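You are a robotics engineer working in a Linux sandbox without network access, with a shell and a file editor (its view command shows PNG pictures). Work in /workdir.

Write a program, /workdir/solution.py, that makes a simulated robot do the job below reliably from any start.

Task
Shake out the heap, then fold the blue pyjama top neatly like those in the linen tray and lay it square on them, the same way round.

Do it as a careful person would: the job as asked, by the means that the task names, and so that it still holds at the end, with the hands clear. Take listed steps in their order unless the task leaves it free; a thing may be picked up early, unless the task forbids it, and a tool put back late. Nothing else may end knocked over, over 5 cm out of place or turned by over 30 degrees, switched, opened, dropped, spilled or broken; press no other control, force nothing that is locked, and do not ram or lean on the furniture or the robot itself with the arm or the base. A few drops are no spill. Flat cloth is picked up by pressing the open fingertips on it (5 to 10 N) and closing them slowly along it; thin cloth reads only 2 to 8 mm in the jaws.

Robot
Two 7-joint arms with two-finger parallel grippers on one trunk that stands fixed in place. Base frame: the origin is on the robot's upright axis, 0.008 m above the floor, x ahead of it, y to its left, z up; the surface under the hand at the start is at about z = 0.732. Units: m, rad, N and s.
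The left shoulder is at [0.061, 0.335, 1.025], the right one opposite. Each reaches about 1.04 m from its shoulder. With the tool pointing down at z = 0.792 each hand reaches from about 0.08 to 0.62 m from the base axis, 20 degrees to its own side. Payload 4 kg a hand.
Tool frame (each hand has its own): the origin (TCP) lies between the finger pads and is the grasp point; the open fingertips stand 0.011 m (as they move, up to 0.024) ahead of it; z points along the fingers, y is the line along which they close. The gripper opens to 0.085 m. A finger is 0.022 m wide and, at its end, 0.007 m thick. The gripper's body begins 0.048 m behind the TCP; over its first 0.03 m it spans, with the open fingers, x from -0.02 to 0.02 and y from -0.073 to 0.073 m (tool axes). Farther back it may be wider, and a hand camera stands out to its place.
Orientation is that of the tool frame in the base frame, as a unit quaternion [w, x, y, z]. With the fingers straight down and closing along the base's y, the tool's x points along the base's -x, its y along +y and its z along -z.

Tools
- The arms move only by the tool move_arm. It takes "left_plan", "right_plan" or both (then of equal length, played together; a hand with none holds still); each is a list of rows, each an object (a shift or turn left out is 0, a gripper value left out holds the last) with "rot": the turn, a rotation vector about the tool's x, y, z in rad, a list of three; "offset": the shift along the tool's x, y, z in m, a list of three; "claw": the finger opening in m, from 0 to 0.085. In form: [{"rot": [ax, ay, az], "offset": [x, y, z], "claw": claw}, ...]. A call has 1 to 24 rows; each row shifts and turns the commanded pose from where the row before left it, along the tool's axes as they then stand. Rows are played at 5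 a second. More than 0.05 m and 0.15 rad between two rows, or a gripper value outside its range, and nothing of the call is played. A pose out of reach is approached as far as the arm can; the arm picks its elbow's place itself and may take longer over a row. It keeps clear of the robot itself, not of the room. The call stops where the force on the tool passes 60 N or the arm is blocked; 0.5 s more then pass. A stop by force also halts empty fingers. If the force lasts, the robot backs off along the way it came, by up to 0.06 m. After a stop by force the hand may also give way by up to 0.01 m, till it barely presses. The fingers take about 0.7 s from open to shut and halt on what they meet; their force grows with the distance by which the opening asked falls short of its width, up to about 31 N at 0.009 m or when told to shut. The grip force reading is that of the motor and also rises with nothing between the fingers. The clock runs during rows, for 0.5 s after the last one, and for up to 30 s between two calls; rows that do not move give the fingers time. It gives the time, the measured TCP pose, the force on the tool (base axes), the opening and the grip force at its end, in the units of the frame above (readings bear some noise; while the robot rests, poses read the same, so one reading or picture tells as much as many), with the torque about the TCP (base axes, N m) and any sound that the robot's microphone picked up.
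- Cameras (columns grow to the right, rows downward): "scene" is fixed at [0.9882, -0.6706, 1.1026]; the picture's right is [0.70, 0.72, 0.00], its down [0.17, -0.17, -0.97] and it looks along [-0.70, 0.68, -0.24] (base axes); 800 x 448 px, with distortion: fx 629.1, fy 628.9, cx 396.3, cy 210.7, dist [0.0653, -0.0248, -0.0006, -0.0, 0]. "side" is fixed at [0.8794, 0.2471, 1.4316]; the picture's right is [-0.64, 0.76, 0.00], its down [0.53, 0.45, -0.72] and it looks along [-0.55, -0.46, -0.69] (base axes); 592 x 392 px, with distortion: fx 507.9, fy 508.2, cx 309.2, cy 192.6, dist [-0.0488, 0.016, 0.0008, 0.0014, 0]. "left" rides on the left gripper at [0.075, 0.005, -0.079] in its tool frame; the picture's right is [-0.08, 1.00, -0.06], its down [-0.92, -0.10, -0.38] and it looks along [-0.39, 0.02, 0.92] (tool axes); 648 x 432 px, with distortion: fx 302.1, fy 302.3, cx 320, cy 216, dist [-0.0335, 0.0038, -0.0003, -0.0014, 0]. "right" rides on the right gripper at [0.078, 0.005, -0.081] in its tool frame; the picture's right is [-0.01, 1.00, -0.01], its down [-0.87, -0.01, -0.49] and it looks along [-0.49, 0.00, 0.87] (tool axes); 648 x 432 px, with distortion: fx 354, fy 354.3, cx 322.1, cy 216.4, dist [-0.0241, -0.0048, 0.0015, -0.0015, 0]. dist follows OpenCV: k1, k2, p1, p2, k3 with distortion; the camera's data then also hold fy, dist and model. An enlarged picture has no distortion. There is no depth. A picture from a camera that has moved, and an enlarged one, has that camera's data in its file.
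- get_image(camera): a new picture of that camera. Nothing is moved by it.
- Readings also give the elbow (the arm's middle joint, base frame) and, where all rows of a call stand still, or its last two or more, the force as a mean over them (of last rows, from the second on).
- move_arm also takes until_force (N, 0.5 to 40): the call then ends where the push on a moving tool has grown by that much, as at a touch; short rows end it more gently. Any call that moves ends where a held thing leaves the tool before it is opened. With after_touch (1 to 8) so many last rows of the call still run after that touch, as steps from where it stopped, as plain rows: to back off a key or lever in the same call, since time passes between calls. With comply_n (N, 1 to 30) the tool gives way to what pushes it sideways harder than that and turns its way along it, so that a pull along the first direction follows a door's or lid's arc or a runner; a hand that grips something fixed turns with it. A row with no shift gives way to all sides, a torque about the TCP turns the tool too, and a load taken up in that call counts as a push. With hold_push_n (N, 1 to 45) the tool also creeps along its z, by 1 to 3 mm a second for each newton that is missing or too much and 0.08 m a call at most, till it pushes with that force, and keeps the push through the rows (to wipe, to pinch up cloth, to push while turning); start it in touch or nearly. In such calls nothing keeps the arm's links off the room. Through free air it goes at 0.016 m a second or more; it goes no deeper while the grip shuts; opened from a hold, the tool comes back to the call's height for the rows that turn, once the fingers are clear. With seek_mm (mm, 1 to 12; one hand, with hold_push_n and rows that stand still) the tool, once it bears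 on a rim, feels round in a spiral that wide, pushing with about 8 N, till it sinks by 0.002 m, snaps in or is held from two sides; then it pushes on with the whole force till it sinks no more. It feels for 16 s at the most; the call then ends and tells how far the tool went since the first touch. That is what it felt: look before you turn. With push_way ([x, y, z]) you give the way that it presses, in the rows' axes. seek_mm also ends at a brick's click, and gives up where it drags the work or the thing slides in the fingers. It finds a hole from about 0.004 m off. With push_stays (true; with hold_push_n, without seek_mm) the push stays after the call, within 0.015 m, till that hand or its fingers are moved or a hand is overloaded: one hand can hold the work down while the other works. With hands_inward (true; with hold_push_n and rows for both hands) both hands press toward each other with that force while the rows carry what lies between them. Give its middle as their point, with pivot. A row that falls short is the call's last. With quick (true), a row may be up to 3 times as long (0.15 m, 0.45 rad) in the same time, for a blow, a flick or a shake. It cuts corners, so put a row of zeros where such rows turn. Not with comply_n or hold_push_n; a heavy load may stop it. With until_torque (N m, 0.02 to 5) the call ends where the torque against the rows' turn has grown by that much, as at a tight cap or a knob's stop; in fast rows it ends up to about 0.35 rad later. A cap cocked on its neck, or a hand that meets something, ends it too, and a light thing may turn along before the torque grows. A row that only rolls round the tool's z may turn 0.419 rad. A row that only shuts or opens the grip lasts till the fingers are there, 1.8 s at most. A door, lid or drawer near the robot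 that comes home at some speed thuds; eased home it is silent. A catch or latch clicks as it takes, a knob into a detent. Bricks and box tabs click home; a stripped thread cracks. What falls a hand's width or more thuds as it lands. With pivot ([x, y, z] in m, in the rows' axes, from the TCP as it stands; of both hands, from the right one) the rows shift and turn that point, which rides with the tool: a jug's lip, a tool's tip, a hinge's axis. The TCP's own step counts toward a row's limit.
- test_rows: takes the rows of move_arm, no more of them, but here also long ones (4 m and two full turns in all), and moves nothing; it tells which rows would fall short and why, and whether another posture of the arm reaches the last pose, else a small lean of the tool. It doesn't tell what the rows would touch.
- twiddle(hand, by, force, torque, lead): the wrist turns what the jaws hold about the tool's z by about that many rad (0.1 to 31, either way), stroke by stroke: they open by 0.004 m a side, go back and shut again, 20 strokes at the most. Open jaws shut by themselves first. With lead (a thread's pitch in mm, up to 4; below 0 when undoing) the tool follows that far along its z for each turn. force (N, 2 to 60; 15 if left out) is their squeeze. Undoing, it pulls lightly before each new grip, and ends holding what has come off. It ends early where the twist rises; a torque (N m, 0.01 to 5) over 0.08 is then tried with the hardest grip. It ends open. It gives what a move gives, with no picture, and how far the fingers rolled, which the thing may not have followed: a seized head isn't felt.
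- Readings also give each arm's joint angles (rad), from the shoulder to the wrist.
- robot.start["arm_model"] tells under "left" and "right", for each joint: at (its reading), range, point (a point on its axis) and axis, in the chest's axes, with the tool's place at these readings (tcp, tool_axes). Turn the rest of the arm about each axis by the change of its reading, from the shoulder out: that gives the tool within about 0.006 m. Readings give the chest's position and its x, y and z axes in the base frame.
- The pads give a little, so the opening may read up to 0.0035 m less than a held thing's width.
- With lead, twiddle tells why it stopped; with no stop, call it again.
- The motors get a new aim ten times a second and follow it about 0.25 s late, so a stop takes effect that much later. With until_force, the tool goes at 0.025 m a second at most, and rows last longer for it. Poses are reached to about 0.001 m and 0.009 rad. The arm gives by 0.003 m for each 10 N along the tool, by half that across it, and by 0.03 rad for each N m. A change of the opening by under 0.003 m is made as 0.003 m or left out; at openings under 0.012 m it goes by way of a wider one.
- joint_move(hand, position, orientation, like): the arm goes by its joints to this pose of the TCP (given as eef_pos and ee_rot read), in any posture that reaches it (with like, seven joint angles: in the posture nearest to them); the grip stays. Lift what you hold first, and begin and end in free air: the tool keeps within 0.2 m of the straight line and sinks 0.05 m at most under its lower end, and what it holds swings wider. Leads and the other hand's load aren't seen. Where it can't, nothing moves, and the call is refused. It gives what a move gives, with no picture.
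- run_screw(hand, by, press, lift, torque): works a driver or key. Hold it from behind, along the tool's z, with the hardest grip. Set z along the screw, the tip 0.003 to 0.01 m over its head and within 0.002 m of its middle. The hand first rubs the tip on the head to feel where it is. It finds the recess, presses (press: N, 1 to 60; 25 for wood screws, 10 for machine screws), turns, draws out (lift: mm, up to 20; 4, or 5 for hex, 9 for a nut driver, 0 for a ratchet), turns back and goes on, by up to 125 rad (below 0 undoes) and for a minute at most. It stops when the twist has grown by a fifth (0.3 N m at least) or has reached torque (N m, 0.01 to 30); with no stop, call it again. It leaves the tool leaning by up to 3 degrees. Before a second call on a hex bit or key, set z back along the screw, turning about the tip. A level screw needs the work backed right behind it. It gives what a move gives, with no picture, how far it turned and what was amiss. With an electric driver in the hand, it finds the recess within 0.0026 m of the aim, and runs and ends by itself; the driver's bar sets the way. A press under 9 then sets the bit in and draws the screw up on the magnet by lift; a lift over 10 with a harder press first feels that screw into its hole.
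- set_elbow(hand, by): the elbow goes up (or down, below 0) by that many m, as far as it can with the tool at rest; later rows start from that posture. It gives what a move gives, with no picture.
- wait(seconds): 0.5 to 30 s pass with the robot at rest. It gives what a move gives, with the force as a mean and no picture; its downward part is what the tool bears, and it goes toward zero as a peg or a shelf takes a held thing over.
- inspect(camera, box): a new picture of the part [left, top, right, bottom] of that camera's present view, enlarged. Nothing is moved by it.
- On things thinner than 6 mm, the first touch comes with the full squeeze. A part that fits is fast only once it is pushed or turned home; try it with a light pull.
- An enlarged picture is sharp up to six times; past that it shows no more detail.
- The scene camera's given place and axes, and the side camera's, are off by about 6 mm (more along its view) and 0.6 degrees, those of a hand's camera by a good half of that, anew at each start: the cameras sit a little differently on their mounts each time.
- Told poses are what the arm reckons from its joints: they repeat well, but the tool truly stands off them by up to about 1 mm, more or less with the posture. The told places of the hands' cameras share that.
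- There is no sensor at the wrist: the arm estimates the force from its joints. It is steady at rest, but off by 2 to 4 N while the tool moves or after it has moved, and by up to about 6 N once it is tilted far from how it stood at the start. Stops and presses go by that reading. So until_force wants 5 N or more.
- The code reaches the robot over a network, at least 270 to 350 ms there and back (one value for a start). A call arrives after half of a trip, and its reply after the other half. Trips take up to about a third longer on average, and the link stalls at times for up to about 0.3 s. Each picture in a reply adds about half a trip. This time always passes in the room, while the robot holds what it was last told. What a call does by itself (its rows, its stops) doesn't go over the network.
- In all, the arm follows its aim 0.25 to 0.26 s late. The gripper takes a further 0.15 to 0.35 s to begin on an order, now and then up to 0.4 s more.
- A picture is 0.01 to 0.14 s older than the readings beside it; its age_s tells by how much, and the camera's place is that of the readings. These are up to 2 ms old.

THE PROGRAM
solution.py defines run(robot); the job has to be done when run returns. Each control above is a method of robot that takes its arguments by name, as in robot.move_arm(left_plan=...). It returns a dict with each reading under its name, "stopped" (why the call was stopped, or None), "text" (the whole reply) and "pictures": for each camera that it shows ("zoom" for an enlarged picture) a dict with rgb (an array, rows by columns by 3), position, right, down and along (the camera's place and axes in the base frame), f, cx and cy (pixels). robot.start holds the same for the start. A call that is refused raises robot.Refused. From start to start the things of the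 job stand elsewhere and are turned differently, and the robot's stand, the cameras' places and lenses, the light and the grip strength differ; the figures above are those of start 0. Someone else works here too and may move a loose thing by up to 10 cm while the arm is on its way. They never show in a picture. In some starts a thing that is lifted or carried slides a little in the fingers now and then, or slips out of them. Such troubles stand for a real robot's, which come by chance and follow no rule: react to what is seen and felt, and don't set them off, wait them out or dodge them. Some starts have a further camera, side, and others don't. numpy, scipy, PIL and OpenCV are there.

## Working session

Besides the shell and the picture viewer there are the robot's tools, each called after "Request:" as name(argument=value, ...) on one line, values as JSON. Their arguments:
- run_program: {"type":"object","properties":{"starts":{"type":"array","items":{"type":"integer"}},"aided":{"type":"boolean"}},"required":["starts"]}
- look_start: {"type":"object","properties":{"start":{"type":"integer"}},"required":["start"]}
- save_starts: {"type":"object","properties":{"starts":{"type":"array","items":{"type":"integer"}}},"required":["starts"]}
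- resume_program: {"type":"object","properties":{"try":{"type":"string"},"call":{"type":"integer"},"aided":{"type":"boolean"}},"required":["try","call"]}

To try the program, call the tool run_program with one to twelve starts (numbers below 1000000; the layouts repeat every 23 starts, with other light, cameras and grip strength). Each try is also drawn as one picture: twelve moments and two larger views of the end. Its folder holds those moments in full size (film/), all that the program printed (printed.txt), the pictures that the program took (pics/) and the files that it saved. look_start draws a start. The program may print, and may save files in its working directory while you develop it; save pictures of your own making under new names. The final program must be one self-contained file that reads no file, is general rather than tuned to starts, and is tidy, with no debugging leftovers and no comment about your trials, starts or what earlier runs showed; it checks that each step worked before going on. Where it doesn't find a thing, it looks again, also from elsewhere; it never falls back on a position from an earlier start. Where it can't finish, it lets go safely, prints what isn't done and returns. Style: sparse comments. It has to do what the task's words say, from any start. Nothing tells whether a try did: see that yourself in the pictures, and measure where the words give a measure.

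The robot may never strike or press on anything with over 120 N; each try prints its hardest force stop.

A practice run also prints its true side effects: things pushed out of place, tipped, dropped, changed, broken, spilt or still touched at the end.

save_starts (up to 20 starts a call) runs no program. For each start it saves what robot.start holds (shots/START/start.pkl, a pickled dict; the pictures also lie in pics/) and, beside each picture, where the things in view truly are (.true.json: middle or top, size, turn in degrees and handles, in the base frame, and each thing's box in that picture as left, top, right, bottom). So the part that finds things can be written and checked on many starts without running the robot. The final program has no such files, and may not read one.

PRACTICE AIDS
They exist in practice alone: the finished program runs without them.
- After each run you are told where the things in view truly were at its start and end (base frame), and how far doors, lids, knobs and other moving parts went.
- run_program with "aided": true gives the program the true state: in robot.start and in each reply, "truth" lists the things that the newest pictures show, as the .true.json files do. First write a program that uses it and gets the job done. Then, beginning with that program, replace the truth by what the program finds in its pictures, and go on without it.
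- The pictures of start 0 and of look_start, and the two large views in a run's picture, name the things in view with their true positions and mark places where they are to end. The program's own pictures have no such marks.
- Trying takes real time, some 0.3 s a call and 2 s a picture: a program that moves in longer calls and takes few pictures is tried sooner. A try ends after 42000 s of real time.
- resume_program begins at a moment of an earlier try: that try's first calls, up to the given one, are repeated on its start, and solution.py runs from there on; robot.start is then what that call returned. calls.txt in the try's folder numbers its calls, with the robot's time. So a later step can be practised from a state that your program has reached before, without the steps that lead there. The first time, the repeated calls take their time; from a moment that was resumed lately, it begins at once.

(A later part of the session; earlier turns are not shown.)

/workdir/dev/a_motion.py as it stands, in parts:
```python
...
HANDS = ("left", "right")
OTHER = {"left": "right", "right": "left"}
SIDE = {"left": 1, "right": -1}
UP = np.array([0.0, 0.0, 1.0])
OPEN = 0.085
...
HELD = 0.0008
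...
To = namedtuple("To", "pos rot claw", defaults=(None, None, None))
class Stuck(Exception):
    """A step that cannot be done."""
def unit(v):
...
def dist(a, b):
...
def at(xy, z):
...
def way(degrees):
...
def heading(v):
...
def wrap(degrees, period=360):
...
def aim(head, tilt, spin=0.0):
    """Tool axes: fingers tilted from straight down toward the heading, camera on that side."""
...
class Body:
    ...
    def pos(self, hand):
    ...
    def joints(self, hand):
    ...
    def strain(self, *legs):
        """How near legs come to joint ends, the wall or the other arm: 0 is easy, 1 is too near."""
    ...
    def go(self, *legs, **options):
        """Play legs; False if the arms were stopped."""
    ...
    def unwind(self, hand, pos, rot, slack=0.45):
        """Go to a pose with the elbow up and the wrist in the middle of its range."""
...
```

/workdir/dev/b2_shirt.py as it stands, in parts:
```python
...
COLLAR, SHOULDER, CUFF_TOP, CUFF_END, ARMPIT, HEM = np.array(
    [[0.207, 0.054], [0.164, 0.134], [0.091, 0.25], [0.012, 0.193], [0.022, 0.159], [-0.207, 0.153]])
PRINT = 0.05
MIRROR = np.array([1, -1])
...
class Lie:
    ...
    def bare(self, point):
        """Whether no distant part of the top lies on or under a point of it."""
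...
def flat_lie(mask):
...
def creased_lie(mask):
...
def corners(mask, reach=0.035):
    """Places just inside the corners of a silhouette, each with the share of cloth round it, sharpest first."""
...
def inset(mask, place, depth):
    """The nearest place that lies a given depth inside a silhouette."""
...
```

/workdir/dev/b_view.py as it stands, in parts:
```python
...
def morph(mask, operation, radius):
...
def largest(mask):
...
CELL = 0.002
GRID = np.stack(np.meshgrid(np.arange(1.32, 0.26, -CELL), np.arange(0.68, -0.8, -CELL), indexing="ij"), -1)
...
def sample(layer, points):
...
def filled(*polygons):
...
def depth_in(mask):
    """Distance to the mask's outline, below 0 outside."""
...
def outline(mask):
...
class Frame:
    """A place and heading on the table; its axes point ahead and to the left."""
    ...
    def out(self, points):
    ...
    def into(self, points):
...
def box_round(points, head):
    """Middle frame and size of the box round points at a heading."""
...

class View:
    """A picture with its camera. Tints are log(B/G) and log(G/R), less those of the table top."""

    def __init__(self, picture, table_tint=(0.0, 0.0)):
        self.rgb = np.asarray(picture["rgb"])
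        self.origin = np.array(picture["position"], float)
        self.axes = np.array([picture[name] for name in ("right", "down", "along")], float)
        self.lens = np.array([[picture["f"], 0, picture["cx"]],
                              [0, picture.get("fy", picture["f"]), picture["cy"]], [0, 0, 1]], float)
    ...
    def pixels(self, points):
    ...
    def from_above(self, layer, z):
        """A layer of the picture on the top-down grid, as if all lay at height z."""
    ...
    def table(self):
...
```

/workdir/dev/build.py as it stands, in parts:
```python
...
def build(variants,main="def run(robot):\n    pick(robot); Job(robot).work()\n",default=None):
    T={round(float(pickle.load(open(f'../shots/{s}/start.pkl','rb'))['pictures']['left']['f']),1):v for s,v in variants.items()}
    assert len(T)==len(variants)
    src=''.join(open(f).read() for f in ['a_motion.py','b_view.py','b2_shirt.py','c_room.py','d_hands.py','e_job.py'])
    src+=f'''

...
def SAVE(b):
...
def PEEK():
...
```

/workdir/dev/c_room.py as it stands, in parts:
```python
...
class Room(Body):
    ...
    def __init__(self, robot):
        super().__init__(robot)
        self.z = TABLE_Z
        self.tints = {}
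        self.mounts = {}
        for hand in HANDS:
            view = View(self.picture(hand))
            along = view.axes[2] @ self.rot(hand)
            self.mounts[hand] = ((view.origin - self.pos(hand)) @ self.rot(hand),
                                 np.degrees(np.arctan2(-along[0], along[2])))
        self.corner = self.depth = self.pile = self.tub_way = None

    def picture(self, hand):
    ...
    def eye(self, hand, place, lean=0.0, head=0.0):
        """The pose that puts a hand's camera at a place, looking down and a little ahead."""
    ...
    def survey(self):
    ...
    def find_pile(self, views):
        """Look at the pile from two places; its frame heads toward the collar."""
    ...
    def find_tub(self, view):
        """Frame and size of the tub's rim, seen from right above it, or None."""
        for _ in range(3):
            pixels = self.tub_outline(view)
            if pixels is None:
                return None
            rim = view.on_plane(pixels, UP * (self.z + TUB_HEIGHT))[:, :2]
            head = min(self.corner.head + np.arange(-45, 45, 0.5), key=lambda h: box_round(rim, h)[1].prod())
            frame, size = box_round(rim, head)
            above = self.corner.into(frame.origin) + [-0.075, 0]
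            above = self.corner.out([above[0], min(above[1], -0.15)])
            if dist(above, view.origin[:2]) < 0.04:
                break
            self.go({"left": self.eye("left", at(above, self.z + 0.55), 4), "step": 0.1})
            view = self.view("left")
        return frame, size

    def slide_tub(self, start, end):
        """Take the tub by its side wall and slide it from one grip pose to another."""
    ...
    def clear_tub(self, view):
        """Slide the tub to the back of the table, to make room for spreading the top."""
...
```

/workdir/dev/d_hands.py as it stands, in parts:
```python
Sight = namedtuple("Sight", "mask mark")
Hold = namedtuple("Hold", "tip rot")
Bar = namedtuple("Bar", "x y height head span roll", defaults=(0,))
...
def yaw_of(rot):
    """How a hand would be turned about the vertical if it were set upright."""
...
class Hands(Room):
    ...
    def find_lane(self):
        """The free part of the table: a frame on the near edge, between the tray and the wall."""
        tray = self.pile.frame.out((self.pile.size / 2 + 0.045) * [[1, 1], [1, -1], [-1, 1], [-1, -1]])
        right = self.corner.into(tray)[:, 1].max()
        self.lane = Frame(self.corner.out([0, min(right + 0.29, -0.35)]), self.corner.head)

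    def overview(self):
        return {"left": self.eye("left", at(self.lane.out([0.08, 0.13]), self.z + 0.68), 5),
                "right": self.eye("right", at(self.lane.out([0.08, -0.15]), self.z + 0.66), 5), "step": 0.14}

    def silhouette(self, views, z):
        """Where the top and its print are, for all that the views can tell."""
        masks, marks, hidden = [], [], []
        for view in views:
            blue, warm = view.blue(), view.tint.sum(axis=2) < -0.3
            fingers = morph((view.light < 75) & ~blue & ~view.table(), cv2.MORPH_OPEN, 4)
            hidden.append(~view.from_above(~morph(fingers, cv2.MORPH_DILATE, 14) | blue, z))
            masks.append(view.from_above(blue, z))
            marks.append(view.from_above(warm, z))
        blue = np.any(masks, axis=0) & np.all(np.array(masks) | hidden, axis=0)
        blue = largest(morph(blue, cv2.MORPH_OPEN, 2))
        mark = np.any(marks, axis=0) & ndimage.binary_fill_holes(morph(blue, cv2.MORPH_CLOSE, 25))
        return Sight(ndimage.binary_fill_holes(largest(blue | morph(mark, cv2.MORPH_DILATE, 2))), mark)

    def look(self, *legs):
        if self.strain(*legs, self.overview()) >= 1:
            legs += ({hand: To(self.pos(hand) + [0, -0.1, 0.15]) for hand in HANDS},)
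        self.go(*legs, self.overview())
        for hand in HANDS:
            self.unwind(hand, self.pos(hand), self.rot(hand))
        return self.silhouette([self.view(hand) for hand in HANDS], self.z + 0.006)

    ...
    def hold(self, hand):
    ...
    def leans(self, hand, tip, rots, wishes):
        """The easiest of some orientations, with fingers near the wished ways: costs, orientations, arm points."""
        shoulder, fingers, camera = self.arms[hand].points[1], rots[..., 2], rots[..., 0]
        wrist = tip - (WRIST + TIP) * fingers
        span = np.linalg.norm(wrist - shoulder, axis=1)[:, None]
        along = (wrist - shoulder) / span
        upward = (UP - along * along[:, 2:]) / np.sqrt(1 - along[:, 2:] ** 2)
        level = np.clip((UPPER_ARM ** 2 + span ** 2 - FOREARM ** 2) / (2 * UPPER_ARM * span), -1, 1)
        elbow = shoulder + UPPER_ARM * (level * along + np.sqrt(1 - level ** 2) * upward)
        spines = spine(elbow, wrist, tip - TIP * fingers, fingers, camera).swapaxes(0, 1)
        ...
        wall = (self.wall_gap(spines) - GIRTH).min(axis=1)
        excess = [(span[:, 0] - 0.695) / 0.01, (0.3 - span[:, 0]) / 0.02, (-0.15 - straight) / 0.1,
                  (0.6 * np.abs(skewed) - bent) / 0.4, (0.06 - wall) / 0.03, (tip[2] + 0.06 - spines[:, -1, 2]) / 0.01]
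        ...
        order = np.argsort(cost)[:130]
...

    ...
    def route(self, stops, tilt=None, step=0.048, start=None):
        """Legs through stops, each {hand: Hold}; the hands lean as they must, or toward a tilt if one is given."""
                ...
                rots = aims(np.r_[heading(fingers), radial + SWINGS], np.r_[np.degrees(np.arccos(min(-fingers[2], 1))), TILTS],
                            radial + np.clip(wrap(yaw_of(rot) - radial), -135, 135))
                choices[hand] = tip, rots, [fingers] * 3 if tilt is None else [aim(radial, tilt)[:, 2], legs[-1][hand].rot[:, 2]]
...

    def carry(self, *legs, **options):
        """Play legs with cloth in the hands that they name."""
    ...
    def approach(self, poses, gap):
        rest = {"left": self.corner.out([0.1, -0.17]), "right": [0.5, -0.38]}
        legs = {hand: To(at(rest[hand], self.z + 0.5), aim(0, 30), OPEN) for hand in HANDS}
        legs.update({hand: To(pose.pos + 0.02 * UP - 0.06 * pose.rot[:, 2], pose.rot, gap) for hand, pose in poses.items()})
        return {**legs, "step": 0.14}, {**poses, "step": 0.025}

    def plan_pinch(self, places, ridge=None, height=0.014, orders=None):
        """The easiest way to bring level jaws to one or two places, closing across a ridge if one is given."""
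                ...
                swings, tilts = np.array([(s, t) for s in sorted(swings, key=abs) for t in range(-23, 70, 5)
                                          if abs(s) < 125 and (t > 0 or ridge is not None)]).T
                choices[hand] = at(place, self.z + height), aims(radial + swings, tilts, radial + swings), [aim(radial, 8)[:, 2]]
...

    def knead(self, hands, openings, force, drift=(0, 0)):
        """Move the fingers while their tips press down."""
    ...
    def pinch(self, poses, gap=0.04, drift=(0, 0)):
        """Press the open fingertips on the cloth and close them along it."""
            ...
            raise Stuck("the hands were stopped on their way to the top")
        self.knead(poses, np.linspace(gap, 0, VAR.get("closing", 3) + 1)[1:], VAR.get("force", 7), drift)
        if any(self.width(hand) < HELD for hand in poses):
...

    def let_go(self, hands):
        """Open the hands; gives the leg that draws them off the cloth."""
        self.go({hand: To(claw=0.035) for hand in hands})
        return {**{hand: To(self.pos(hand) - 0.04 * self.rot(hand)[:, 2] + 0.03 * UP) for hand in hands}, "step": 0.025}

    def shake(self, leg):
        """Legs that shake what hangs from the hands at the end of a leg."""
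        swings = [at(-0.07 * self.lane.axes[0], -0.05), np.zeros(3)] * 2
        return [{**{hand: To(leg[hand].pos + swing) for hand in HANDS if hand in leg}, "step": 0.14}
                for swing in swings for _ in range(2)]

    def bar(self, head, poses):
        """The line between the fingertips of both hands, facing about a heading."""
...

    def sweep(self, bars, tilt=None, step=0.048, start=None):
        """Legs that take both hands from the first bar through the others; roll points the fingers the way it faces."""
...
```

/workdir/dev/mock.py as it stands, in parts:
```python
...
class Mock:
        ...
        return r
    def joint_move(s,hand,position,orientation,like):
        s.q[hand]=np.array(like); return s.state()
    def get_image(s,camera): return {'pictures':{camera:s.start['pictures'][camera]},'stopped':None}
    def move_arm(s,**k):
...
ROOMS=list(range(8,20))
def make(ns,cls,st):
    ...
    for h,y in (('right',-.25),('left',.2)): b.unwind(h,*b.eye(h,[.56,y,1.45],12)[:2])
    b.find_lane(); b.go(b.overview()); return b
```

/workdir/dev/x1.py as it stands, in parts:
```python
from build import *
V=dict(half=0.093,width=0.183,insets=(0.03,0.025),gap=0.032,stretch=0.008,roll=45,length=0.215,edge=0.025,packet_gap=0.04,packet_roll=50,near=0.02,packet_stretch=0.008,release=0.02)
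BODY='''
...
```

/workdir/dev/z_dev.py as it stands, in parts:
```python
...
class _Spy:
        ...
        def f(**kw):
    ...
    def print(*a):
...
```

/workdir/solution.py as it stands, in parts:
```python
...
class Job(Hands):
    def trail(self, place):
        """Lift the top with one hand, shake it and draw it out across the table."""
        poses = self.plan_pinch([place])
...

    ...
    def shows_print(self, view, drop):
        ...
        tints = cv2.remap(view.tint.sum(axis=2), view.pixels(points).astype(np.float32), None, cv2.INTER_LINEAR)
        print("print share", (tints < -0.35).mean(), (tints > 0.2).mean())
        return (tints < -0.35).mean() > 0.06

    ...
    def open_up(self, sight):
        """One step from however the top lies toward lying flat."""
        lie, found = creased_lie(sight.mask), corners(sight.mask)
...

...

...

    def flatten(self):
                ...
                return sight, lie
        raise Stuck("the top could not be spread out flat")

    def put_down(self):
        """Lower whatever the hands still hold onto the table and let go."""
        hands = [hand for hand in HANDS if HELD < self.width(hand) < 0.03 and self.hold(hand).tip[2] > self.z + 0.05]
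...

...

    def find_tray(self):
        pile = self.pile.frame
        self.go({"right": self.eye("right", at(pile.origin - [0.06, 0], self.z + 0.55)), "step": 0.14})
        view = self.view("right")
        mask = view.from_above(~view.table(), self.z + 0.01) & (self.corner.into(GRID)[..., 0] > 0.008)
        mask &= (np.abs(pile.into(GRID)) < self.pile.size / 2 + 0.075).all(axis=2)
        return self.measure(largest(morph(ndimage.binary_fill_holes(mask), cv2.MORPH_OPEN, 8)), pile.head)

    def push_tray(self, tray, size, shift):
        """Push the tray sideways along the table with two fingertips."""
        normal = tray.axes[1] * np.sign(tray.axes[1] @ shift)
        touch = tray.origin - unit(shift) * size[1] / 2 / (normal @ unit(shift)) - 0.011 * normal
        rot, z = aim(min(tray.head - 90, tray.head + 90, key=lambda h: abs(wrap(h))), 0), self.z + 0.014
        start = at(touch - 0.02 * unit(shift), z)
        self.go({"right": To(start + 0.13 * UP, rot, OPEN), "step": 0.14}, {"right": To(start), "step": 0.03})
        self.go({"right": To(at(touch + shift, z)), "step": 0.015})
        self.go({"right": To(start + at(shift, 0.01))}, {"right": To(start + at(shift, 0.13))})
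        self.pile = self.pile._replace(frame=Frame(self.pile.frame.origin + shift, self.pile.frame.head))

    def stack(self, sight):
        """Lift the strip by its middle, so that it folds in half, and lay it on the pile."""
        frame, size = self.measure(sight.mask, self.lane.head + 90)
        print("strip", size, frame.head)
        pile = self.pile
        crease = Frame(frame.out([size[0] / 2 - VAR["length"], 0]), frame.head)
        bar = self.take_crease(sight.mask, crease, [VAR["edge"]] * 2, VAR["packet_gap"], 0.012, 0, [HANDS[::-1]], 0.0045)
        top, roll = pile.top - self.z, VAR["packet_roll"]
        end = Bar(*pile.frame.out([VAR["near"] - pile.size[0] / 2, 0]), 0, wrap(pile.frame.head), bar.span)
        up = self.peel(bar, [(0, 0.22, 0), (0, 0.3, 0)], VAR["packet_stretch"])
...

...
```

View /workdir/view/a.jpg

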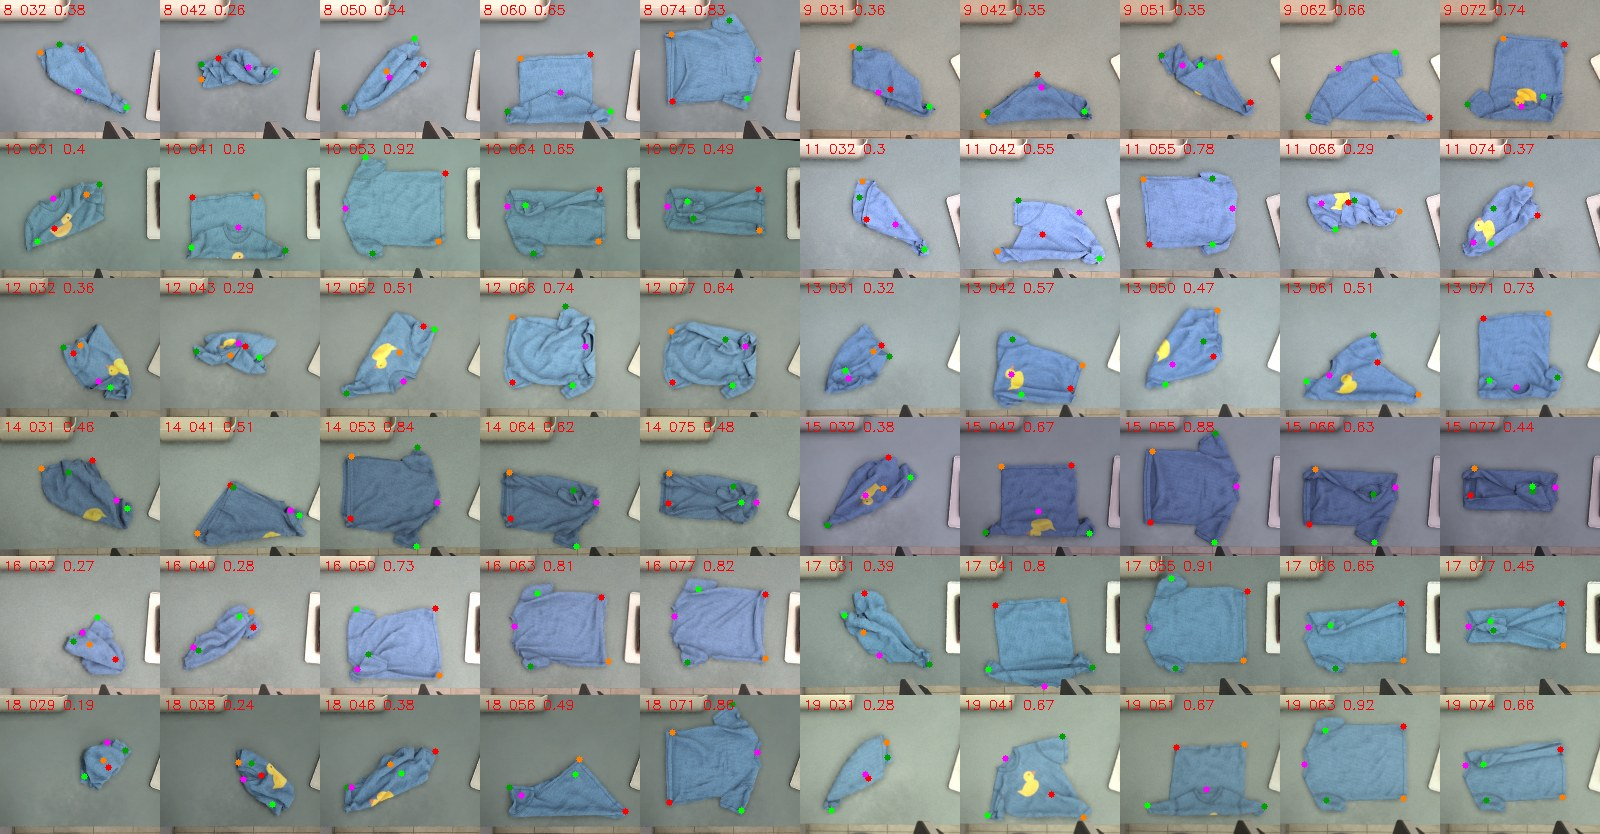

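```bash
cd /workdir/dev && python3 - <<'E'
s=open('a_motion.py').read()
s+='''
    def withdraw(self, poses):
        """Take empty hands to poses in free air, by their joints where the straight way is barred."""
        direct = {**poses, "step": 0.14}
        self.go(direct if self.strain(direct) < 1 else {hand: To(self.pos(hand) + 0.08 * UP, None, OPEN) for hand in poses})
        for hand, pose in poses.items():
            self.unwind(hand, pose.pos, pose.rot)
'''
open('a_motion.py','w').write(s)

s=open('b_view.py').read()
s=s.replace('''class View:''','''def tight_box(points, head, leeway=20):
    """Middle frame and size of the smallest box round points, near a heading."""
    return min((box_round(points, h) for h in head + np.arange(-leeway, leeway, 0.5)), key=lambda box: box[1].prod())


def mirror_axis(mask, guess, ring):
    """The frame, near a guess, in whose axis given points of a mask's outline are best mirrored."""
    inside = depth_in(mask)

    def frame(values):
        return Frame(guess.out([0, values[0]]), guess.head + values[1])

    def misses(values):
        return sample(inside, frame(values).out(frame(values).into(ring) * [1, -1]))

    fits = [optimize.least_squares(misses, [0, turned], x_scale=[1, 400], loss="soft_l1", f_scale=0.003) for turned in (-8, 8)]
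    return frame(min(fits, key=lambda fit: fit.cost).x)


class View:''')
open('b_view.py','w').write(s)

s=open('c_room.py').read()
s=s.replace('''            head = min(self.corner.head + np.arange(-45, 45, 0.5), key=lambda h: box_round(rim, h)[1].prod())
            frame, size = box_round(rim, head)
''','''            frame, size = tight_box(rim, self.corner.head, 45)
''').replace("self.pile = self.tub_way = None","self.pile = self.tub_way = self.tray_home = None")
s+='''
    def find_tray(self):
        """Frame and size of the tray under the pile."""
        pile = self.pile.frame
        self.withdraw({"right": self.eye("right", at(pile.origin - [0.06, 0], self.z + 0.55))})
        view = self.view("right")
        mask = view.from_above(~view.table(), self.z + 0.01) & (self.corner.into(GRID)[..., 0] > 0.008)
        mask &= (np.abs(pile.into(GRID)) < self.pile.size / 2 + 0.075).all(axis=2)
        return tight_box(outline(largest(morph(ndimage.binary_fill_holes(mask), cv2.MORPH_OPEN, 8))), pile.head)

    def push_tray(self, goal):
        """Push the tray sideways along the table with two fingertips."""
        tray, size = self.find_tray()
        print("tray", tray.origin, tray.head, size, goal)
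        shift = goal - tray.origin
        if self.tray_home is None:
            self.tray_home = tray.origin
        if abs(tray.axes[1] @ shift) < 0.015:
            return
        normal = tray.axes[1] * np.sign(tray.axes[1] @ shift)
        touch = tray.origin - shift * size[1] / 2 / (normal @ shift) - 0.011 * normal
        start, end = (at(touch + part, self.z + 0.014) for part in (-0.02 * unit(shift), shift))
        rot = aim(wrap(tray.head + 90, 180), 0)
        self.go({"right": To(start + 0.13 * UP, rot, OPEN), "step": 0.14}, {"right": To(start), "step": 0.03})
        self.go({"right": To(end), "step": 0.015})
        self.go({"right": To(start + at(shift, 0.01))}, {"right": To(start + at(shift, 0.13))})
        self.pile = self.pile._replace(frame=Frame(self.pile.frame.origin + shift, self.pile.frame.head))
'''
open('c_room.py','w').write(s)

s=open('d_hands.py').read()
s=s.replace('''        right = self.corner.into(tray)[:, 1].max()
        self.lane = Frame(self.corner.out([0, min(right + 0.29, -0.35)]), self.corner.head)''','''        aside = max(self.corner.into(tray)[:, 1].max() + 0.29, self.corner.into([0.6, 0.06])[1])
        self.lane = Frame(self.corner.out([0, min(aside, -0.35)]), self.corner.head)''')
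a=s.index('    def overview'); b=s.index('    def silhouette')
s=s[:a]+'''    def rest(self, hand):
        place = self.corner.out([0.1, -0.17]) if hand == "left" else [0.5, -0.38]
        return To(at(place, self.z + 0.5), aim(0, 30), OPEN)

'''+s[b:]
a=s.index('    def look'); b=s.index('    def now')
s=s[:a]+'''    def look(self):
        """The top as both hands' cameras see it from high above the lane."""
        self.withdraw({"left": self.eye("left", at(self.lane.out([0.08, 0.13]), self.z + 0.68), 5),
                       "right": self.eye("right", at(self.lane.out([0.08, -0.15]), self.z + 0.66), 5)})
        return self.silhouette([self.view(hand) for hand in HANDS], self.z + 0.006)

    def close_look(self, place, z):
        """The top, lying at a height, as the right hand's camera sees it from above a place."""
        self.withdraw({"left": self.rest("left"), "right": self.eye("right", at(place - [0.05, 0], self.z + 0.52))})
        return self.silhouette([self.view("right")], z)

'''+s[b:]
s=s.replace('''        rest = {"left": self.corner.out([0.1, -0.17]), "right": [0.5, -0.38]}
        legs = {hand: To(at(rest[hand], self.z + 0.5), aim(0, 30), OPEN) for hand in HANDS}
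''','''        legs = {hand: self.rest(hand) for hand in HANDS}
''')
s=s.replace("-135, 135))","-150, 150))").replace("abs(s) < 125","abs(s) < 140").replace("(span[:, 0] - 0.695) / 0.01","(span[:, 0] - 0.7) / 0.012")
s=s.replace('VAR.get("closing", 3) + 1)[1:], VAR.get("force", 7)','round(gap / 0.015) + 1)[1:], 8')
a=s.index('    def let_go'); b=s.index('    def shake')
s=s[:a]+'''    def let_go(self, hands):
        self.go({hand: To(claw=0.035) for hand in hands},
                {**{hand: To(self.pos(hand) - 0.04 * self.rot(hand)[:, 2] + 0.03 * UP) for hand in hands}, "step": 0.025})

    def stroke_off(self, bar, opening, length):
        """Open the hands and back away, so that the inner fingers lay the crease down."""
        back = -at(length * way(bar.head), 0)
        self.go({hand: To(claw=opening) for hand in HANDS},
                {**{hand: To(self.pos(hand) + back) for hand in HANDS}, "step": 0.015},
                {hand: To(self.pos(hand) + back + 0.06 * UP) for hand in HANDS})

'''+s[b:]
a=s.index('    def bar'); b=s.index('    def sweep')
s=s[:a]+'''    def bar(self, facing=None):
        """The line between the fingertips of both hands, facing about a heading or with the left hand on its left."""
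        left, right = (self.hold(hand).tip for hand in HANDS)
        head = wrap(heading(left - right) - 90)
        head = head if facing is None else facing + wrap(head - facing, 180)
        return Bar(*((left + right) / 2 - self.z * UP), head, dist(left, right))

'''+s[b:]
open('d_hands.py','w').write(s)
E
cat > e_job.py <<'E'


def along(bar, path, stretch=0.0):
    """Bars ahead of a bar, each from its distance, height and roll."""
    return [Bar(*(bar[:2] + ahead * way(bar.head)), height, bar.head, bar.span + stretch, roll) for ahead, height, roll in path]


class Spreader(Hands):
    """From a heap to a top that lies flat, front up, with its collar away from the robot."""

    held = ()

    def over(self, ahead, aside, height, turned, span):
        return Bar(*self.lane.out([ahead, aside]), height, self.lane.head + turned, span)

    def trail(self, place):
        """Lift the top with one hand, shake it and draw it out across the table."""
        poses = self.plan_pinch([place])
        self.pinch(poses, 0.05)
        hand, = poses
        tip, rot = self.hold(hand)
        start, end = self.lane.out([[0.36, -0.13 * SIDE[hand] - 0.02], [0.1, 0.2 * SIDE[hand] - 0.02]])
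        stops = [{hand: Hold(at(start + part * (end - start), self.z + height), rot)}
                 for part, height in ((0, 0.58), (0.1, 0.36), (0.4, 0.22), (0.7, 0.08), (1, 0.02))]
        lift = self.route([{hand: Hold(tip + 0.3 * UP, rot)}, stops[0]], 15, 0.08)
        self.carry(*lift, *self.shake(lift[-1]))
        self.carry(*self.route(stops[1:], 10))
        self.held = [end]
        self.let_go([hand])

    def hang(self, span=None):
        """Lift what both hands hold, spread it to a span or till it is taut, and shake it; gives the span."""
        bar = self.bar()
        high = self.over(0.25, -0.04, 0.5, 0, span or bar.span + 0.015)
        self.carry(*self.sweep([bar, bar._replace(height=0.13), high], 25, 0.08))
        if span is None and high.span < 0.45:
            apart = at(self.lane.axes[1], 0) * (0.47 - high.span) / 2
            self.carry({**{hand: To(self.pos(hand) + SIDE[hand] * apart) for hand in HANDS}, "step": 0.0025}, until_force=5)
            high = high._replace(span=self.bar().span - 0.012)
        slack = self.sweep([self.bar(), high._replace(span=high.span - 0.015)], 25)
        self.carry(*slack, *self.shake(slack[-1]))
        return high.span

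    def lay(self, path, turned, span):
        self.carry(*self.sweep([self.bar(), *(self.over(*place, turned, span) for place in path)], 10))
        self.held = [self.hold(hand).tip[:2] for hand in HANDS]
        self.let_go(HANDS)

    def spread(self, places):
        self.pinch(self.plan_pinch(places), 0.05)
        span = self.hang()
        aside = min(0, 0.19 - span / 2)
        self.lay([(0.46, aside, 0.45), (0.44, aside, 0.3), (0.2, aside, 0.07), (0.07, aside, 0.02)], 0, span)

    def print_is_ahead(self, span):
        """Show the top, hanging by its hem, to the scene camera: is its front on the side away from the robot?"""
        toward = self.lane.into(self.robot.start["pictures"]["scene"]["position"]) - [0.26, 0]
        turned = np.clip(wrap(heading(toward) + 45, 180) - 45, -90, 0)
        bar = self.over(0.26, -0.03, 0.43, turned, span)
        self.carry(*self.sweep([self.bar(), bar], 20, 0.07))
        view = View(self.picture("scene"))
        across, up = np.meshgrid(np.linspace(-0.07, 0.07, 29), np.linspace(-0.06, 0.06, 25) + HEM[0] - PRINT)
        points = at(bar, self.z + bar.height) + across[..., None] * at(way(bar.head + 90), 0) + up[..., None] * UP
        tints = cv2.remap(view.tint.sum(axis=2), view.pixels(points).astype(np.float32), None, cv2.INTER_LINEAR)
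        print("print share", (tints < -0.35).mean(), (tints > 0.2).mean(), turned)
        return ((tints < -0.35).mean() > 0.06) == (toward @ way(turned) > 0)

    def spread_by_hem(self, places, ridge, front_up):
        """Lay the top front up: along the lane if it hangs that way round, or else across it."""
        self.pinch(self.plan_pinch(places, ridge, orders=[HANDS] if front_up else None), VAR["hem_gap"])
        span = self.hang(2 * HEM[1] - VAR["hem_slack"])
        if front_up or self.print_is_ahead(span):
            self.lay([(0.47, 0, 0.44), (0.45, 0, 0.33), (0.17, 0, 0.07), (0.04, 0, 0.018)], 0, span)
        else:
            self.lay([(0.25, 0.23, 0.43), (0.25, 0.21, 0.33), (0.25, -0.07, 0.07), (0.25, -0.2, 0.018)], -90, span)

    def open_up(self, sight):
        """One step from however the top lies toward lying flat."""
        lie, found = creased_lie(sight.mask), corners(sight.mask)
        print("creased", lie.misfit, lie.scale)
        if lie.misfit < 0.0125 and lie.scale > 0.9:
            hem, cuffs = ([inset(sight.mask, lie.place(p), 0.012) for p in (point, point * MIRROR) if lie.bare(p)]
                          for point in (HEM, CUFF_TOP))
            if len(hem) == 2 and dist(*hem) > 0.14:
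                return self.spread_by_hem(hem, None, False)
            if cuffs:
                return self.spread(cuffs) if len(cuffs) == 2 and dist(*cuffs) > 0.14 else self.trail(cuffs[0])

        def fresh(place):
            return min([dist(place, other) for other in self.held], default=0)

        lowest = max(found, key=lambda corner: fresh(corner[0]) - 0.2 * corner[1])[0]
        other = max(found, key=lambda corner: dist(corner[0], lowest) - 0.2 * corner[1])[0]
        return self.spread([lowest, other]) if self.held and dist(lowest, other) > 0.28 else self.trail(lowest)

    def flatten(self):
        """Gives the sight of the flat top and its frame."""
        smoothed = False
        for _ in range(VAR["cycles"]):
            sight = self.look()
            lie = flat_lie(sight.mask)
            turned = abs(wrap(lie.frame.head - self.lane.head))
            flat = lie.misfit < 0.022 and lie.scale > 0.88 and sight.mark.sum() > 400 and turned < 115
            print("flat", lie.misfit, lie.scale, turned, sight.mark.sum())
            if flat and smoothed and turned < 15:
                return sight, lie.frame
            try:
                if flat:
                    points = GRID[depth_in(sight.mask) > 0.011]
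                    hem = [points[np.argmax(lie.frame.into(points) @ [-1, side])] for side in (1, -1)]
                    self.spread_by_hem(hem, lie.frame.head + 90, True)
                else:
                    self.open_up(sight)
                smoothed = flat
            except Stuck as error:
                print("STUCK", error)
                self.put_down()
                smoothed = False
        raise Stuck("the top could not be spread out flat")

    def put_down(self):
        """Lower whatever the hands still hold onto the table and let go."""
        hands = [hand for hand in HANDS if HELD < self.width(hand) < 0.018 and self.hold(hand).tip[2] > self.z + 0.05]
        self.held = ()
        if len(hands) == 1:
            hand, = hands
            self.go({OTHER[hand]: self.rest(OTHER[hand]), "step": 0.1})
            self.go(*self.route([{hand: Hold(at(self.lane.out([0.25, aside * SIDE[hand]]), self.z + height), self.rot(hand))}
                                 for aside, height in ((-0.1, 0.5), (0.15, 0.03))], 10))
            self.held = [self.hold(hand).tip[:2]]
        elif hands:
            self.go(*self.sweep([self.bar(), self.bar()._replace(height=0.08)], 10))
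        self.let_go(HANDS)


class Job(Spreader):
    def take_crease(self, mask, crease, insets, gap, thickness, drift=0):
        """Pinch all layers at both ends of a crease, a frame that faces the part which is to stay on top."""
        points = crease.into(GRID[mask])
        line = points[np.abs(points[:, 0]) < 0.005, 1]
        places = crease.out([[0, line.min() + insets[0]], [0, line.max() - insets[1]]])
        self.pinch(self.plan_pinch(places, crease.head + 90, 0.008), gap, drift * gap / 2 * crease.axes[0])
        thin = [hand for hand in HANDS if self.width(hand) < thickness]
        if thin:
            self.knead(thin, gap * np.array([0.5, 1, 0.75, 0.5, 0.25, 0]), 10)
        return self.bar(wrap(crease.head))

    def tuck(self, mask, frame, side):
        """Lift a side of the top along the axis of a frame and lay it down with the sleeve beneath."""
        bar = self.take_crease(mask, Frame(frame.origin, frame.head - 90 * side), VAR["insets"][::side], VAR["gap"], 0.003, 1)
        roll, depth = VAR["roll"], VAR["gap"] / 2
        radius = self.pile.size[1] - depth
        up = along(bar, [(radius * (1 - cos), radius * sin, 0) for cos, sin in map(way, (22, 45, 70))], VAR["stretch"])
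        self.carry(*self.sweep([bar, *up], step=0.03))
        PEEK()
        down = along(bar, [(0.075 - depth, 0.07 - depth, roll), (0.02, 0.022, roll), (0, 0.017, roll / 2)], VAR["stretch"])
        self.carry(*self.sweep([up[-1], *down], step=0.025))
        self.stroke_off(bar, 0.02, depth + 0.03)
        return self.look()

    def tuck_sides(self, sight, guess):
        ring = outline(sight.mask)
        ahead, aside = guess.into(ring).T
        frame = mirror_axis(sight.mask, guess, ring[(ahead < -0.03) & (ahead > -0.17) | (ahead > 0.1) & (np.abs(aside) < 0.11)])
        width, side = VAR["width"], VAR["first"]
        sight = self.tuck(sight.mask, Frame(frame.out([0, side * width / 2]), frame.head), side)
        ring = frame.into(outline(sight.mask))
        edge = ring[(np.abs(ring[:, 0]) < 0.15) & (side * ring[:, 1] > 0)]
        slope, level = np.polyfit(*edge.T, 1)
        print("edge", level, heading([1, slope]), np.ptp(edge[:, 1] - slope * edge[:, 0]))
        return self.tuck(sight.mask, Frame(frame.out([0, level - side * width]), frame.head + heading([1, slope])), -side)

    def stack(self, sight):
        """Lift the strip by its middle, so that it folds in half, and lay it on the pile."""
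        frame, size = tight_box(outline(sight.mask), self.lane.head)
        print("strip", size, frame.head, sight.mask.sum() * CELL ** 2 / size.prod())
        pile, depth, stretch = self.pile, VAR["packet_gap"] / 2, VAR["packet_stretch"]
        crease = Frame(frame.out([size[0] / 2 - VAR["length"], 0]), frame.head)
        bar = self.take_crease(sight.mask, crease, [VAR["edge"]] * 2, 2 * depth, 0.0055)
        top, roll = pile.top - self.z, VAR["packet_roll"]
        end = Bar(*pile.frame.out([depth + VAR["near"] - pile.size[0] / 2, 0]), 0, wrap(pile.frame.head), bar.span)
        drop = VAR["length"] - depth
        up = along(bar, [(0, drop + 0.03, 0), (0, top + drop + 0.04, 15)], stretch)
        down = along(end, [(drop + 0.005, top + drop + 0.04, 35), (drop, top + drop, 40), (0.025, top + 0.04, roll), (0, top + 0.025, roll)], stretch)
        self.carry(*self.sweep([bar, *up], step=0.03))
        PEEK()
        self.carry(*self.sweep([up[-1], down[0]], step=0.04))
        self.carry(*self.sweep(down, step=0.02))
        self.stroke_off(end, 0.025, depth + 0.035)

    def work(self):
        views = self.survey()
        self.find_pile(views.values())
        self.clear_tub(views["left"])
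        self.find_lane()
        SAVE(self)
        sight = self.tuck_sides(*self.flatten())
        self.withdraw({"left": self.rest("left")})
        self.push_tray(self.lane.out([self.lane.into(self.pile.frame.origin)[0], -0.32]))
        self.find_pile([])
        SAVE(self)
        self.stack(self.look())
        self.close_look(self.pile.frame.origin, self.pile.top + 0.012)
        PEEK()
        self.push_tray(self.tray_home)
        self.close_look(self.pile.frame.origin, self.pile.top + 0.012)
        if self.tub_way:
            self.slide_tub(*self.tub_way)
        self.withdraw({hand: self.rest(hand) for hand in HANDS})
E
cat > x3.py <<'E'
from build import *
V=dict(cycles=9,hem_gap=0.036,hem_slack=0.032,width=0.18,first=1,insets=(0.03,0.028),gap=0.06,stretch=0.01,roll=25,length=0.218,edge=0.034,packet_gap=0.07,packet_roll=20,near=0.0,packet_stretch=0.004)
E
sed -i 's/b.find_lane(); b.go(b.overview()); return b/b.find_lane(); b.silhouette=lambda *a:None; b.view=lambda h:None; b.look(); return b/' mock.py
cat > t8.py <<'E'
from mock import *
from x3 import V
import time,traceback,collections
np.set_printoptions(precision=2,suppress=True,linewidth=200)
ns={}; exec(compile(''.join(open(f).read() for f in ['a_motion.py','b_view.py','b2_shirt.py','c_room.py','d_hands.py','e_job.py']),'sol','exec'),ns); ns['VAR']=V
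g=type('g',(),ns); F=ns['Frame']; ns['PEEK']=lambda:0
ns['print']=lambda *a: print('  ',*a) if a[0]=='BARRED' else 0
def rect(fr,a,c): return g.Sight(g.filled(fr.out(np.array([[1,1],[1,-1],[-1,-1],[-1,1]])*[a/2,c/2])),None)
def attempt(name,st,f):
    b=make(ns,'Job',st); log=[]; go=b.go; b.look=lambda: 0
    def go2(*l,**o):
        r=go(*l,**o)
        if b.width('left')<.01 and b.width('right')<.01:
            bar=b.bar(); log.append(' '.join('%s%4d,%3d,%3d'%(h[0],g.wrap(g.yaw_of(b.rot(h))-bar.head),*np.degrees(np.arcsin([b.rot(h)[:2,2]@g.way(bar.head+a) for a in(90,0)]))) for h in g.HANDS))
        return r
    b.go=go2
    try: f(b); b.go=go; g.Job.look(b)
    except ns['Stuck'] as e:
        print(name,st,e,[(f.name,f.lineno) for f in traceback.extract_tb(sys.exc_info()[2])][2:-1],b.joints('left'),b.joints('right'))
    if len(sys.argv)>2: print(name,'%2d'%st,' |'.join(log))
which=sys.argv[1]
for st in ROOMS:
    lane=make(ns,'Job',st).lane; fr=F(lane.out([.235,0]),lane.head); m=g.filled(fr.out(g.PATTERN))
    if 't' in which:
        for side in (1,-1): attempt(f'tuck{side:2d}',st,lambda b:b.tuck(m,F(fr.out([0,.09*side]),fr.head),side))
    def stack(b):
        home=b.pile.frame.origin; b.find_tray=lambda:(b.close_look(b.pile.frame.origin,0),(b.pile.frame,[.3,.26]))[1]
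        b.push_tray(lane.out([lane.into(home)[0],-.32])); g.Job.look(b)
        b.stack(rect(fr,.415,.18)); b.close_look(b.pile.frame.origin,0); b.push_tray(home)
    if 'p' in which: attempt('stack',st,stack)
    if 'h' in which:
        attempt('hemside',st,lambda b:b.spread_by_hem(lane.out([[.11,-.2],[.39,-.2]]),lane.head,True))
        attempt('hemnear',st,lambda b:b.spread_by_hem(lane.out([[.04,.14],[.04,-.14]]),lane.head+90,True))
        def far(b,k): b.print_is_ahead=lambda s,f=b.print_is_ahead:(f(s),k)[1]; b.spread_by_hem(lane.out([[.38,.11],[.38,-.17]]),None,False)
        for k in(0,1): attempt(f'hemfar{k}',st,lambda b:far(b,k))
E
(python3 t8.py t v > /tmp/t.txt; python3 t8.py h >> /tmp/t.txt) & python3 t8.py p v; wait; sort /tmp/t.txt | cut -c1-220
```

```text
stack  8 l  89, -7,  0 r -90,  7,  0 |l  89, -7,  0 r -90,  7,  0 |l  88, -7, 14 r -88,  7, 14 |l  87,-10, 38 r -87,  7, 34 |l  88,-10, 23 r -88,  7, 19
stack  9 l  89, -7,  0 r -90,  7,  0 |l  89, -7,  0 r -90,  7,  0 |l  88, -8, 14 r -89,  7, 14 |l  87,-11, 42 r -87,  7, 34 |l  76,-11, 28 r -88,  8, 19
stack 10 l  89, -7,  0 r -90,  7,  0 |l  89, -7,  0 r -90,  7,  0 |l  88, -7, 14 r -88,  7, 14 |l  87, -8, 53 r -87,  8, 34 |l  88, -9, 38 r -88,  7, 19
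stack 11 l  89, -7,  0 r -90,  7,  0 |l  89, -7,  0 r -90,  7,  0 |l  88, -7, 14 r -88,  7, 14 |l  87,-13, 31 r -87,  7, 34 |l  83,-13, 17 r -88,  7, 19
stack 12 l  89, -7,  0 r -90,  7,  0 |l  89, -7,  0 r -90,  7,  0 |l  88, -7, 14 r -88,  7, 14 |l  87,-10, 48 r -87,  8, 34 |l  88,-10, 33 r -88,  7, 19
stack 13 l  89, -7,  0 r -90,  7,  0 |l  89, -7,  0 r -90,  7,  0 |l  88, -7, 14 r -88,  7, 14 |l  87,-15, 46 r -87,  8, 34 |l  89,-15, 31 r -88,  7, 19
stack 14 l  89, -7,  0 r -90,  7,  0 |l  89, -7,  0 r -90,  7,  0 |l  88, -7, 14 r -88,  7, 14 |l  87, -8, 43 r -87,  7, 34 |l  88, -8, 28 r -88,  7, 19
stack 15 l  89, -7,  0 r -90,  7,  0 |l  89, -7,  0 r -90,  7,  0 |l  88, -7, 14 r -88,  7, 14 |l  87,-15, 40 r -87,  7, 34 |l  89,-15, 26 r -88,  8, 19
stack 16 l  89, -7,  0 r -90,  7,  0 |l  89, -7,  0 r -90,  7,  0 |l  88, -7, 14 r -88,  7, 14 |l  87,-12, 42 r -87,  7, 34 |l  89,-12, 27 r -88,  8, 19
stack 17 l  89, -7,  0 r -90,  7,  0 |l  89, -7,  0 r -90,  7,  0 |l  88, -8, 14 r -89,  7, 14 |l  87,-12, 47 r -87,  7, 34 |l  89,-12, 32 r -88,  7, 19
stack 18 l  89, -7,  0 r -90,  7,  0 |l  89, -7,  0 r -90,  7,  0 |l  88, -7, 14 r -88,  7, 14 |l  87,-13, 46 r -87,  7, 34 |l  89,-13, 32 r -88,  7, 19
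stack 19 l  89, -7,  0 r -90,  7,  0 |l  89, -7,  0 r -90,  7,  0 |l  88, -7, 14 r -88,  7, 14 |l  87, -7, 54 r -87,  7, 34 |l  88, -7, 39 r -88,  7, 19
   BARRED the left arm's reach 1
   BARRED the left arm's reach 1
   BARRED the left arm's reach 1
   BARRED the left arm's reach 4
   BARRED the left arm's reach 4
   BARRED the left arm's reach 4
   BARRED the right arm's reach 1
   BARRED the wall 1
   BARRED the wall 1
   BARRED the wall 8
   BARRED the wall 8
hemside 10 a move is barred by the left arm's reach [('spread_by_hem', 965), ('hang', 929), ('carry', 813), ('go2', 12), ('go', 184), ('<genexpr>', 184), ('go2', 12)] [ 0.58  0.39 -0.19  1.54  0.24  0.85  2.41] [ 0.27  0
hemside 11 the way to the top is barred by the left arm's reach [('spread_by_hem', 964)] [ 0.49 -0.03 -0.    1.21  0.25  1.47 -0.45] [ 0.63  0.11 -0.22  1.13  0.42  1.53 -0.78]
hemside 15 a move is barred by the left arm's reach [('spread_by_hem', 965), ('hang', 929), ('carry', 813), ('go2', 12), ('go', 184), ('<genexpr>', 184), ('go2', 12)] [ 0.49  0.41 -0.21  1.5   0.12  0.89  2.53] [ 0.28  0
hemside 16 a move is barred by the left arm's reach [('spread_by_hem', 965), ('hang', 929), ('carry', 813), ('go2', 12), ('go', 184), ('<genexpr>', 184), ('go2', 12)] [ 0.47  0.39 -0.2   1.57  0.18  0.8   2.47] [ 0.29  0
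hemside 18 the way to the top is barred by the left arm's reach [('spread_by_hem', 964)] [ 0.48  0.    0.    1.08  0.21  1.65 -0.42] [ 0.63  0.1  -0.24  1.1   0.4   1.6  -0.78]
hemside 8 the way to the top is barred by the left arm's reach [('spread_by_hem', 964)] [ 0.51 -0.04 -0.    1.25  0.28  1.42 -0.48] [ 0.64  0.13 -0.19  1.09  0.38  1.58 -0.76]
tuck 1  8 l  89, 17,  0 r -90, 17,  0 |l  89, 24,  2 r -90, 19, -5 |l  92, 24, 13 r -87, 19,  6
tuck 1  9 l  89, 22,  0 r  89, 21,  0 |l  89, 23,  7 r  89, 24, -1 |l  92, 23, 18 r  92, 24,  9
tuck 1 10 a move is barred by the right arm's reach [('withdraw', 219)] [ 0.67  0.37  0.39  2.33  2.09 -0.25 -2.57] [ 0.82  1.43  0.2   0.14  0.36  1.13 -0.78]
tuck 1 10 l -89,-22,  0 r -89,-41,  0 |l -89,-22,  0 r -89,-39,  5 |l -87,-16,-11 r -85,-39, -4
tuck 1 11 l  89, 17,  0 r -90, 17,  0 |l  89, 24,  2 r -90, 19, -5 |l  92, 24, 13 r -87, 19,  6
tuck 1 12 l  89, 17,  0 r  89, 16,  0 |l  89, 24,  2 r  89, 20,  0 |l  92, 24, 14 r  92, 20, 11
tuck 1 13 l  89, 12,  0 r  89,  6,  0 |l  89, 19,  3 r  89,  9, -1 |l  92, 19, 15 r  91,  9, 10
tuck 1 14 l  89, 27,  0 r  89, 21,  0 |l  89, 27,  0 r  89, 23, -7 |l  92, 27, 11 r  92, 23,  3
tuck 1 15 l  89, 12,  0 r  89, 11,  0 |l  89, 19,  3 r  90, 11,  0 |l  92, 19, 15 r  91, 11, 12
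tuck 1 16 l  89, 17,  0 r  89, 16,  0 |l  89, 24,  2 r  89, 14, -3 |l  92, 24, 14 r  91, 14,  8
tuck 1 17 l  89, 22,  0 r  89, 21,  0 |l  89, 23,  7 r  89, 24, -1 |l  92, 23, 18 r  92, 24,  9
tuck 1 18 l  89, 17,  0 r  89, 16,  0 |l  89, 24,  2 r  89, 19, -5 |l  92, 24, 13 r  92, 19,  6
tuck 1 19 l  89, 17,  0 r  89, 11,  0 |l  89, 18,  7 r  89, 11,  0 |l  92, 18, 19 r  91, 11, 12
tuck-1  8 l -89,-11,  0 r -89,-22,  0 |l -89,-11,  0 r -89,-33, 10 |l -91,-11, 12 r -93,-33, 20
tuck-1  9 l -89,-11,  0 r -89,-22,  0 |l -89,-12,  0 r -89,-32, 10 |l -91,-12, 12 r -93,-32, 21
tuck-1 10 l  89, 21,  0 r  89, 11,  0 |l  89, 22,  0 r  89, 14, -3 |l  87, 28, -8 r  88, 14,-15
tuck-1 11 l -89,-11,  0 r -89,-22,  0 |l -89,-11,  0 r -89,-33, 10 |l -91,-11, 12 r -93,-33, 20
tuck-1 12 l  89, 27,  0 r  89, 16,  0 |l  89, 26,  0 r  89, 18, -6 |l  86, 32,-12 r  87, 18,-16
tuck-1 13 l  89, 21,  0 r  89, 11,  0 |l  89, 22,  0 r  89, 14, -3 |l  87, 23, -7 r  88, 14,-15
tuck-1 14 l -89,-16,  0 r -89,-26,  0 |l -89,-17,  0 r -89,-37, 12 |l -91,-17, 11 r -94,-37, 22
tuck-1 15 l  89, 21,  0 r  89, 11,  0 |l  89, 21,  0 r  89, 14, -3 |l  87, 28, -9 r  88, 14,-15
tuck-1 16 l  89, 26,  0 r  89, 16,  0 |l  89, 26,  0 r  89, 19, -5 |l  86, 32,-12 r  87, 18,-15
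tuck-1 17 l -89,-11,  0 r -89,-22,  0 |l -89,-12,  0 r -89,-32, 10 |l -91,-12, 12 r -93,-32, 21
tuck-1 18 l -89,-11,  0 r -89,-17,  0 |l -89,-12,  0 r -89,-24, 15 |l -91,-12, 12 r -92,-24, 26
tuck-1 19 l  89, 26,  0 r  89, 16,  0 |l  89, 24,  1 r  89, 19,  0 |l  87, 28, -9 r  87, 18, -8
```

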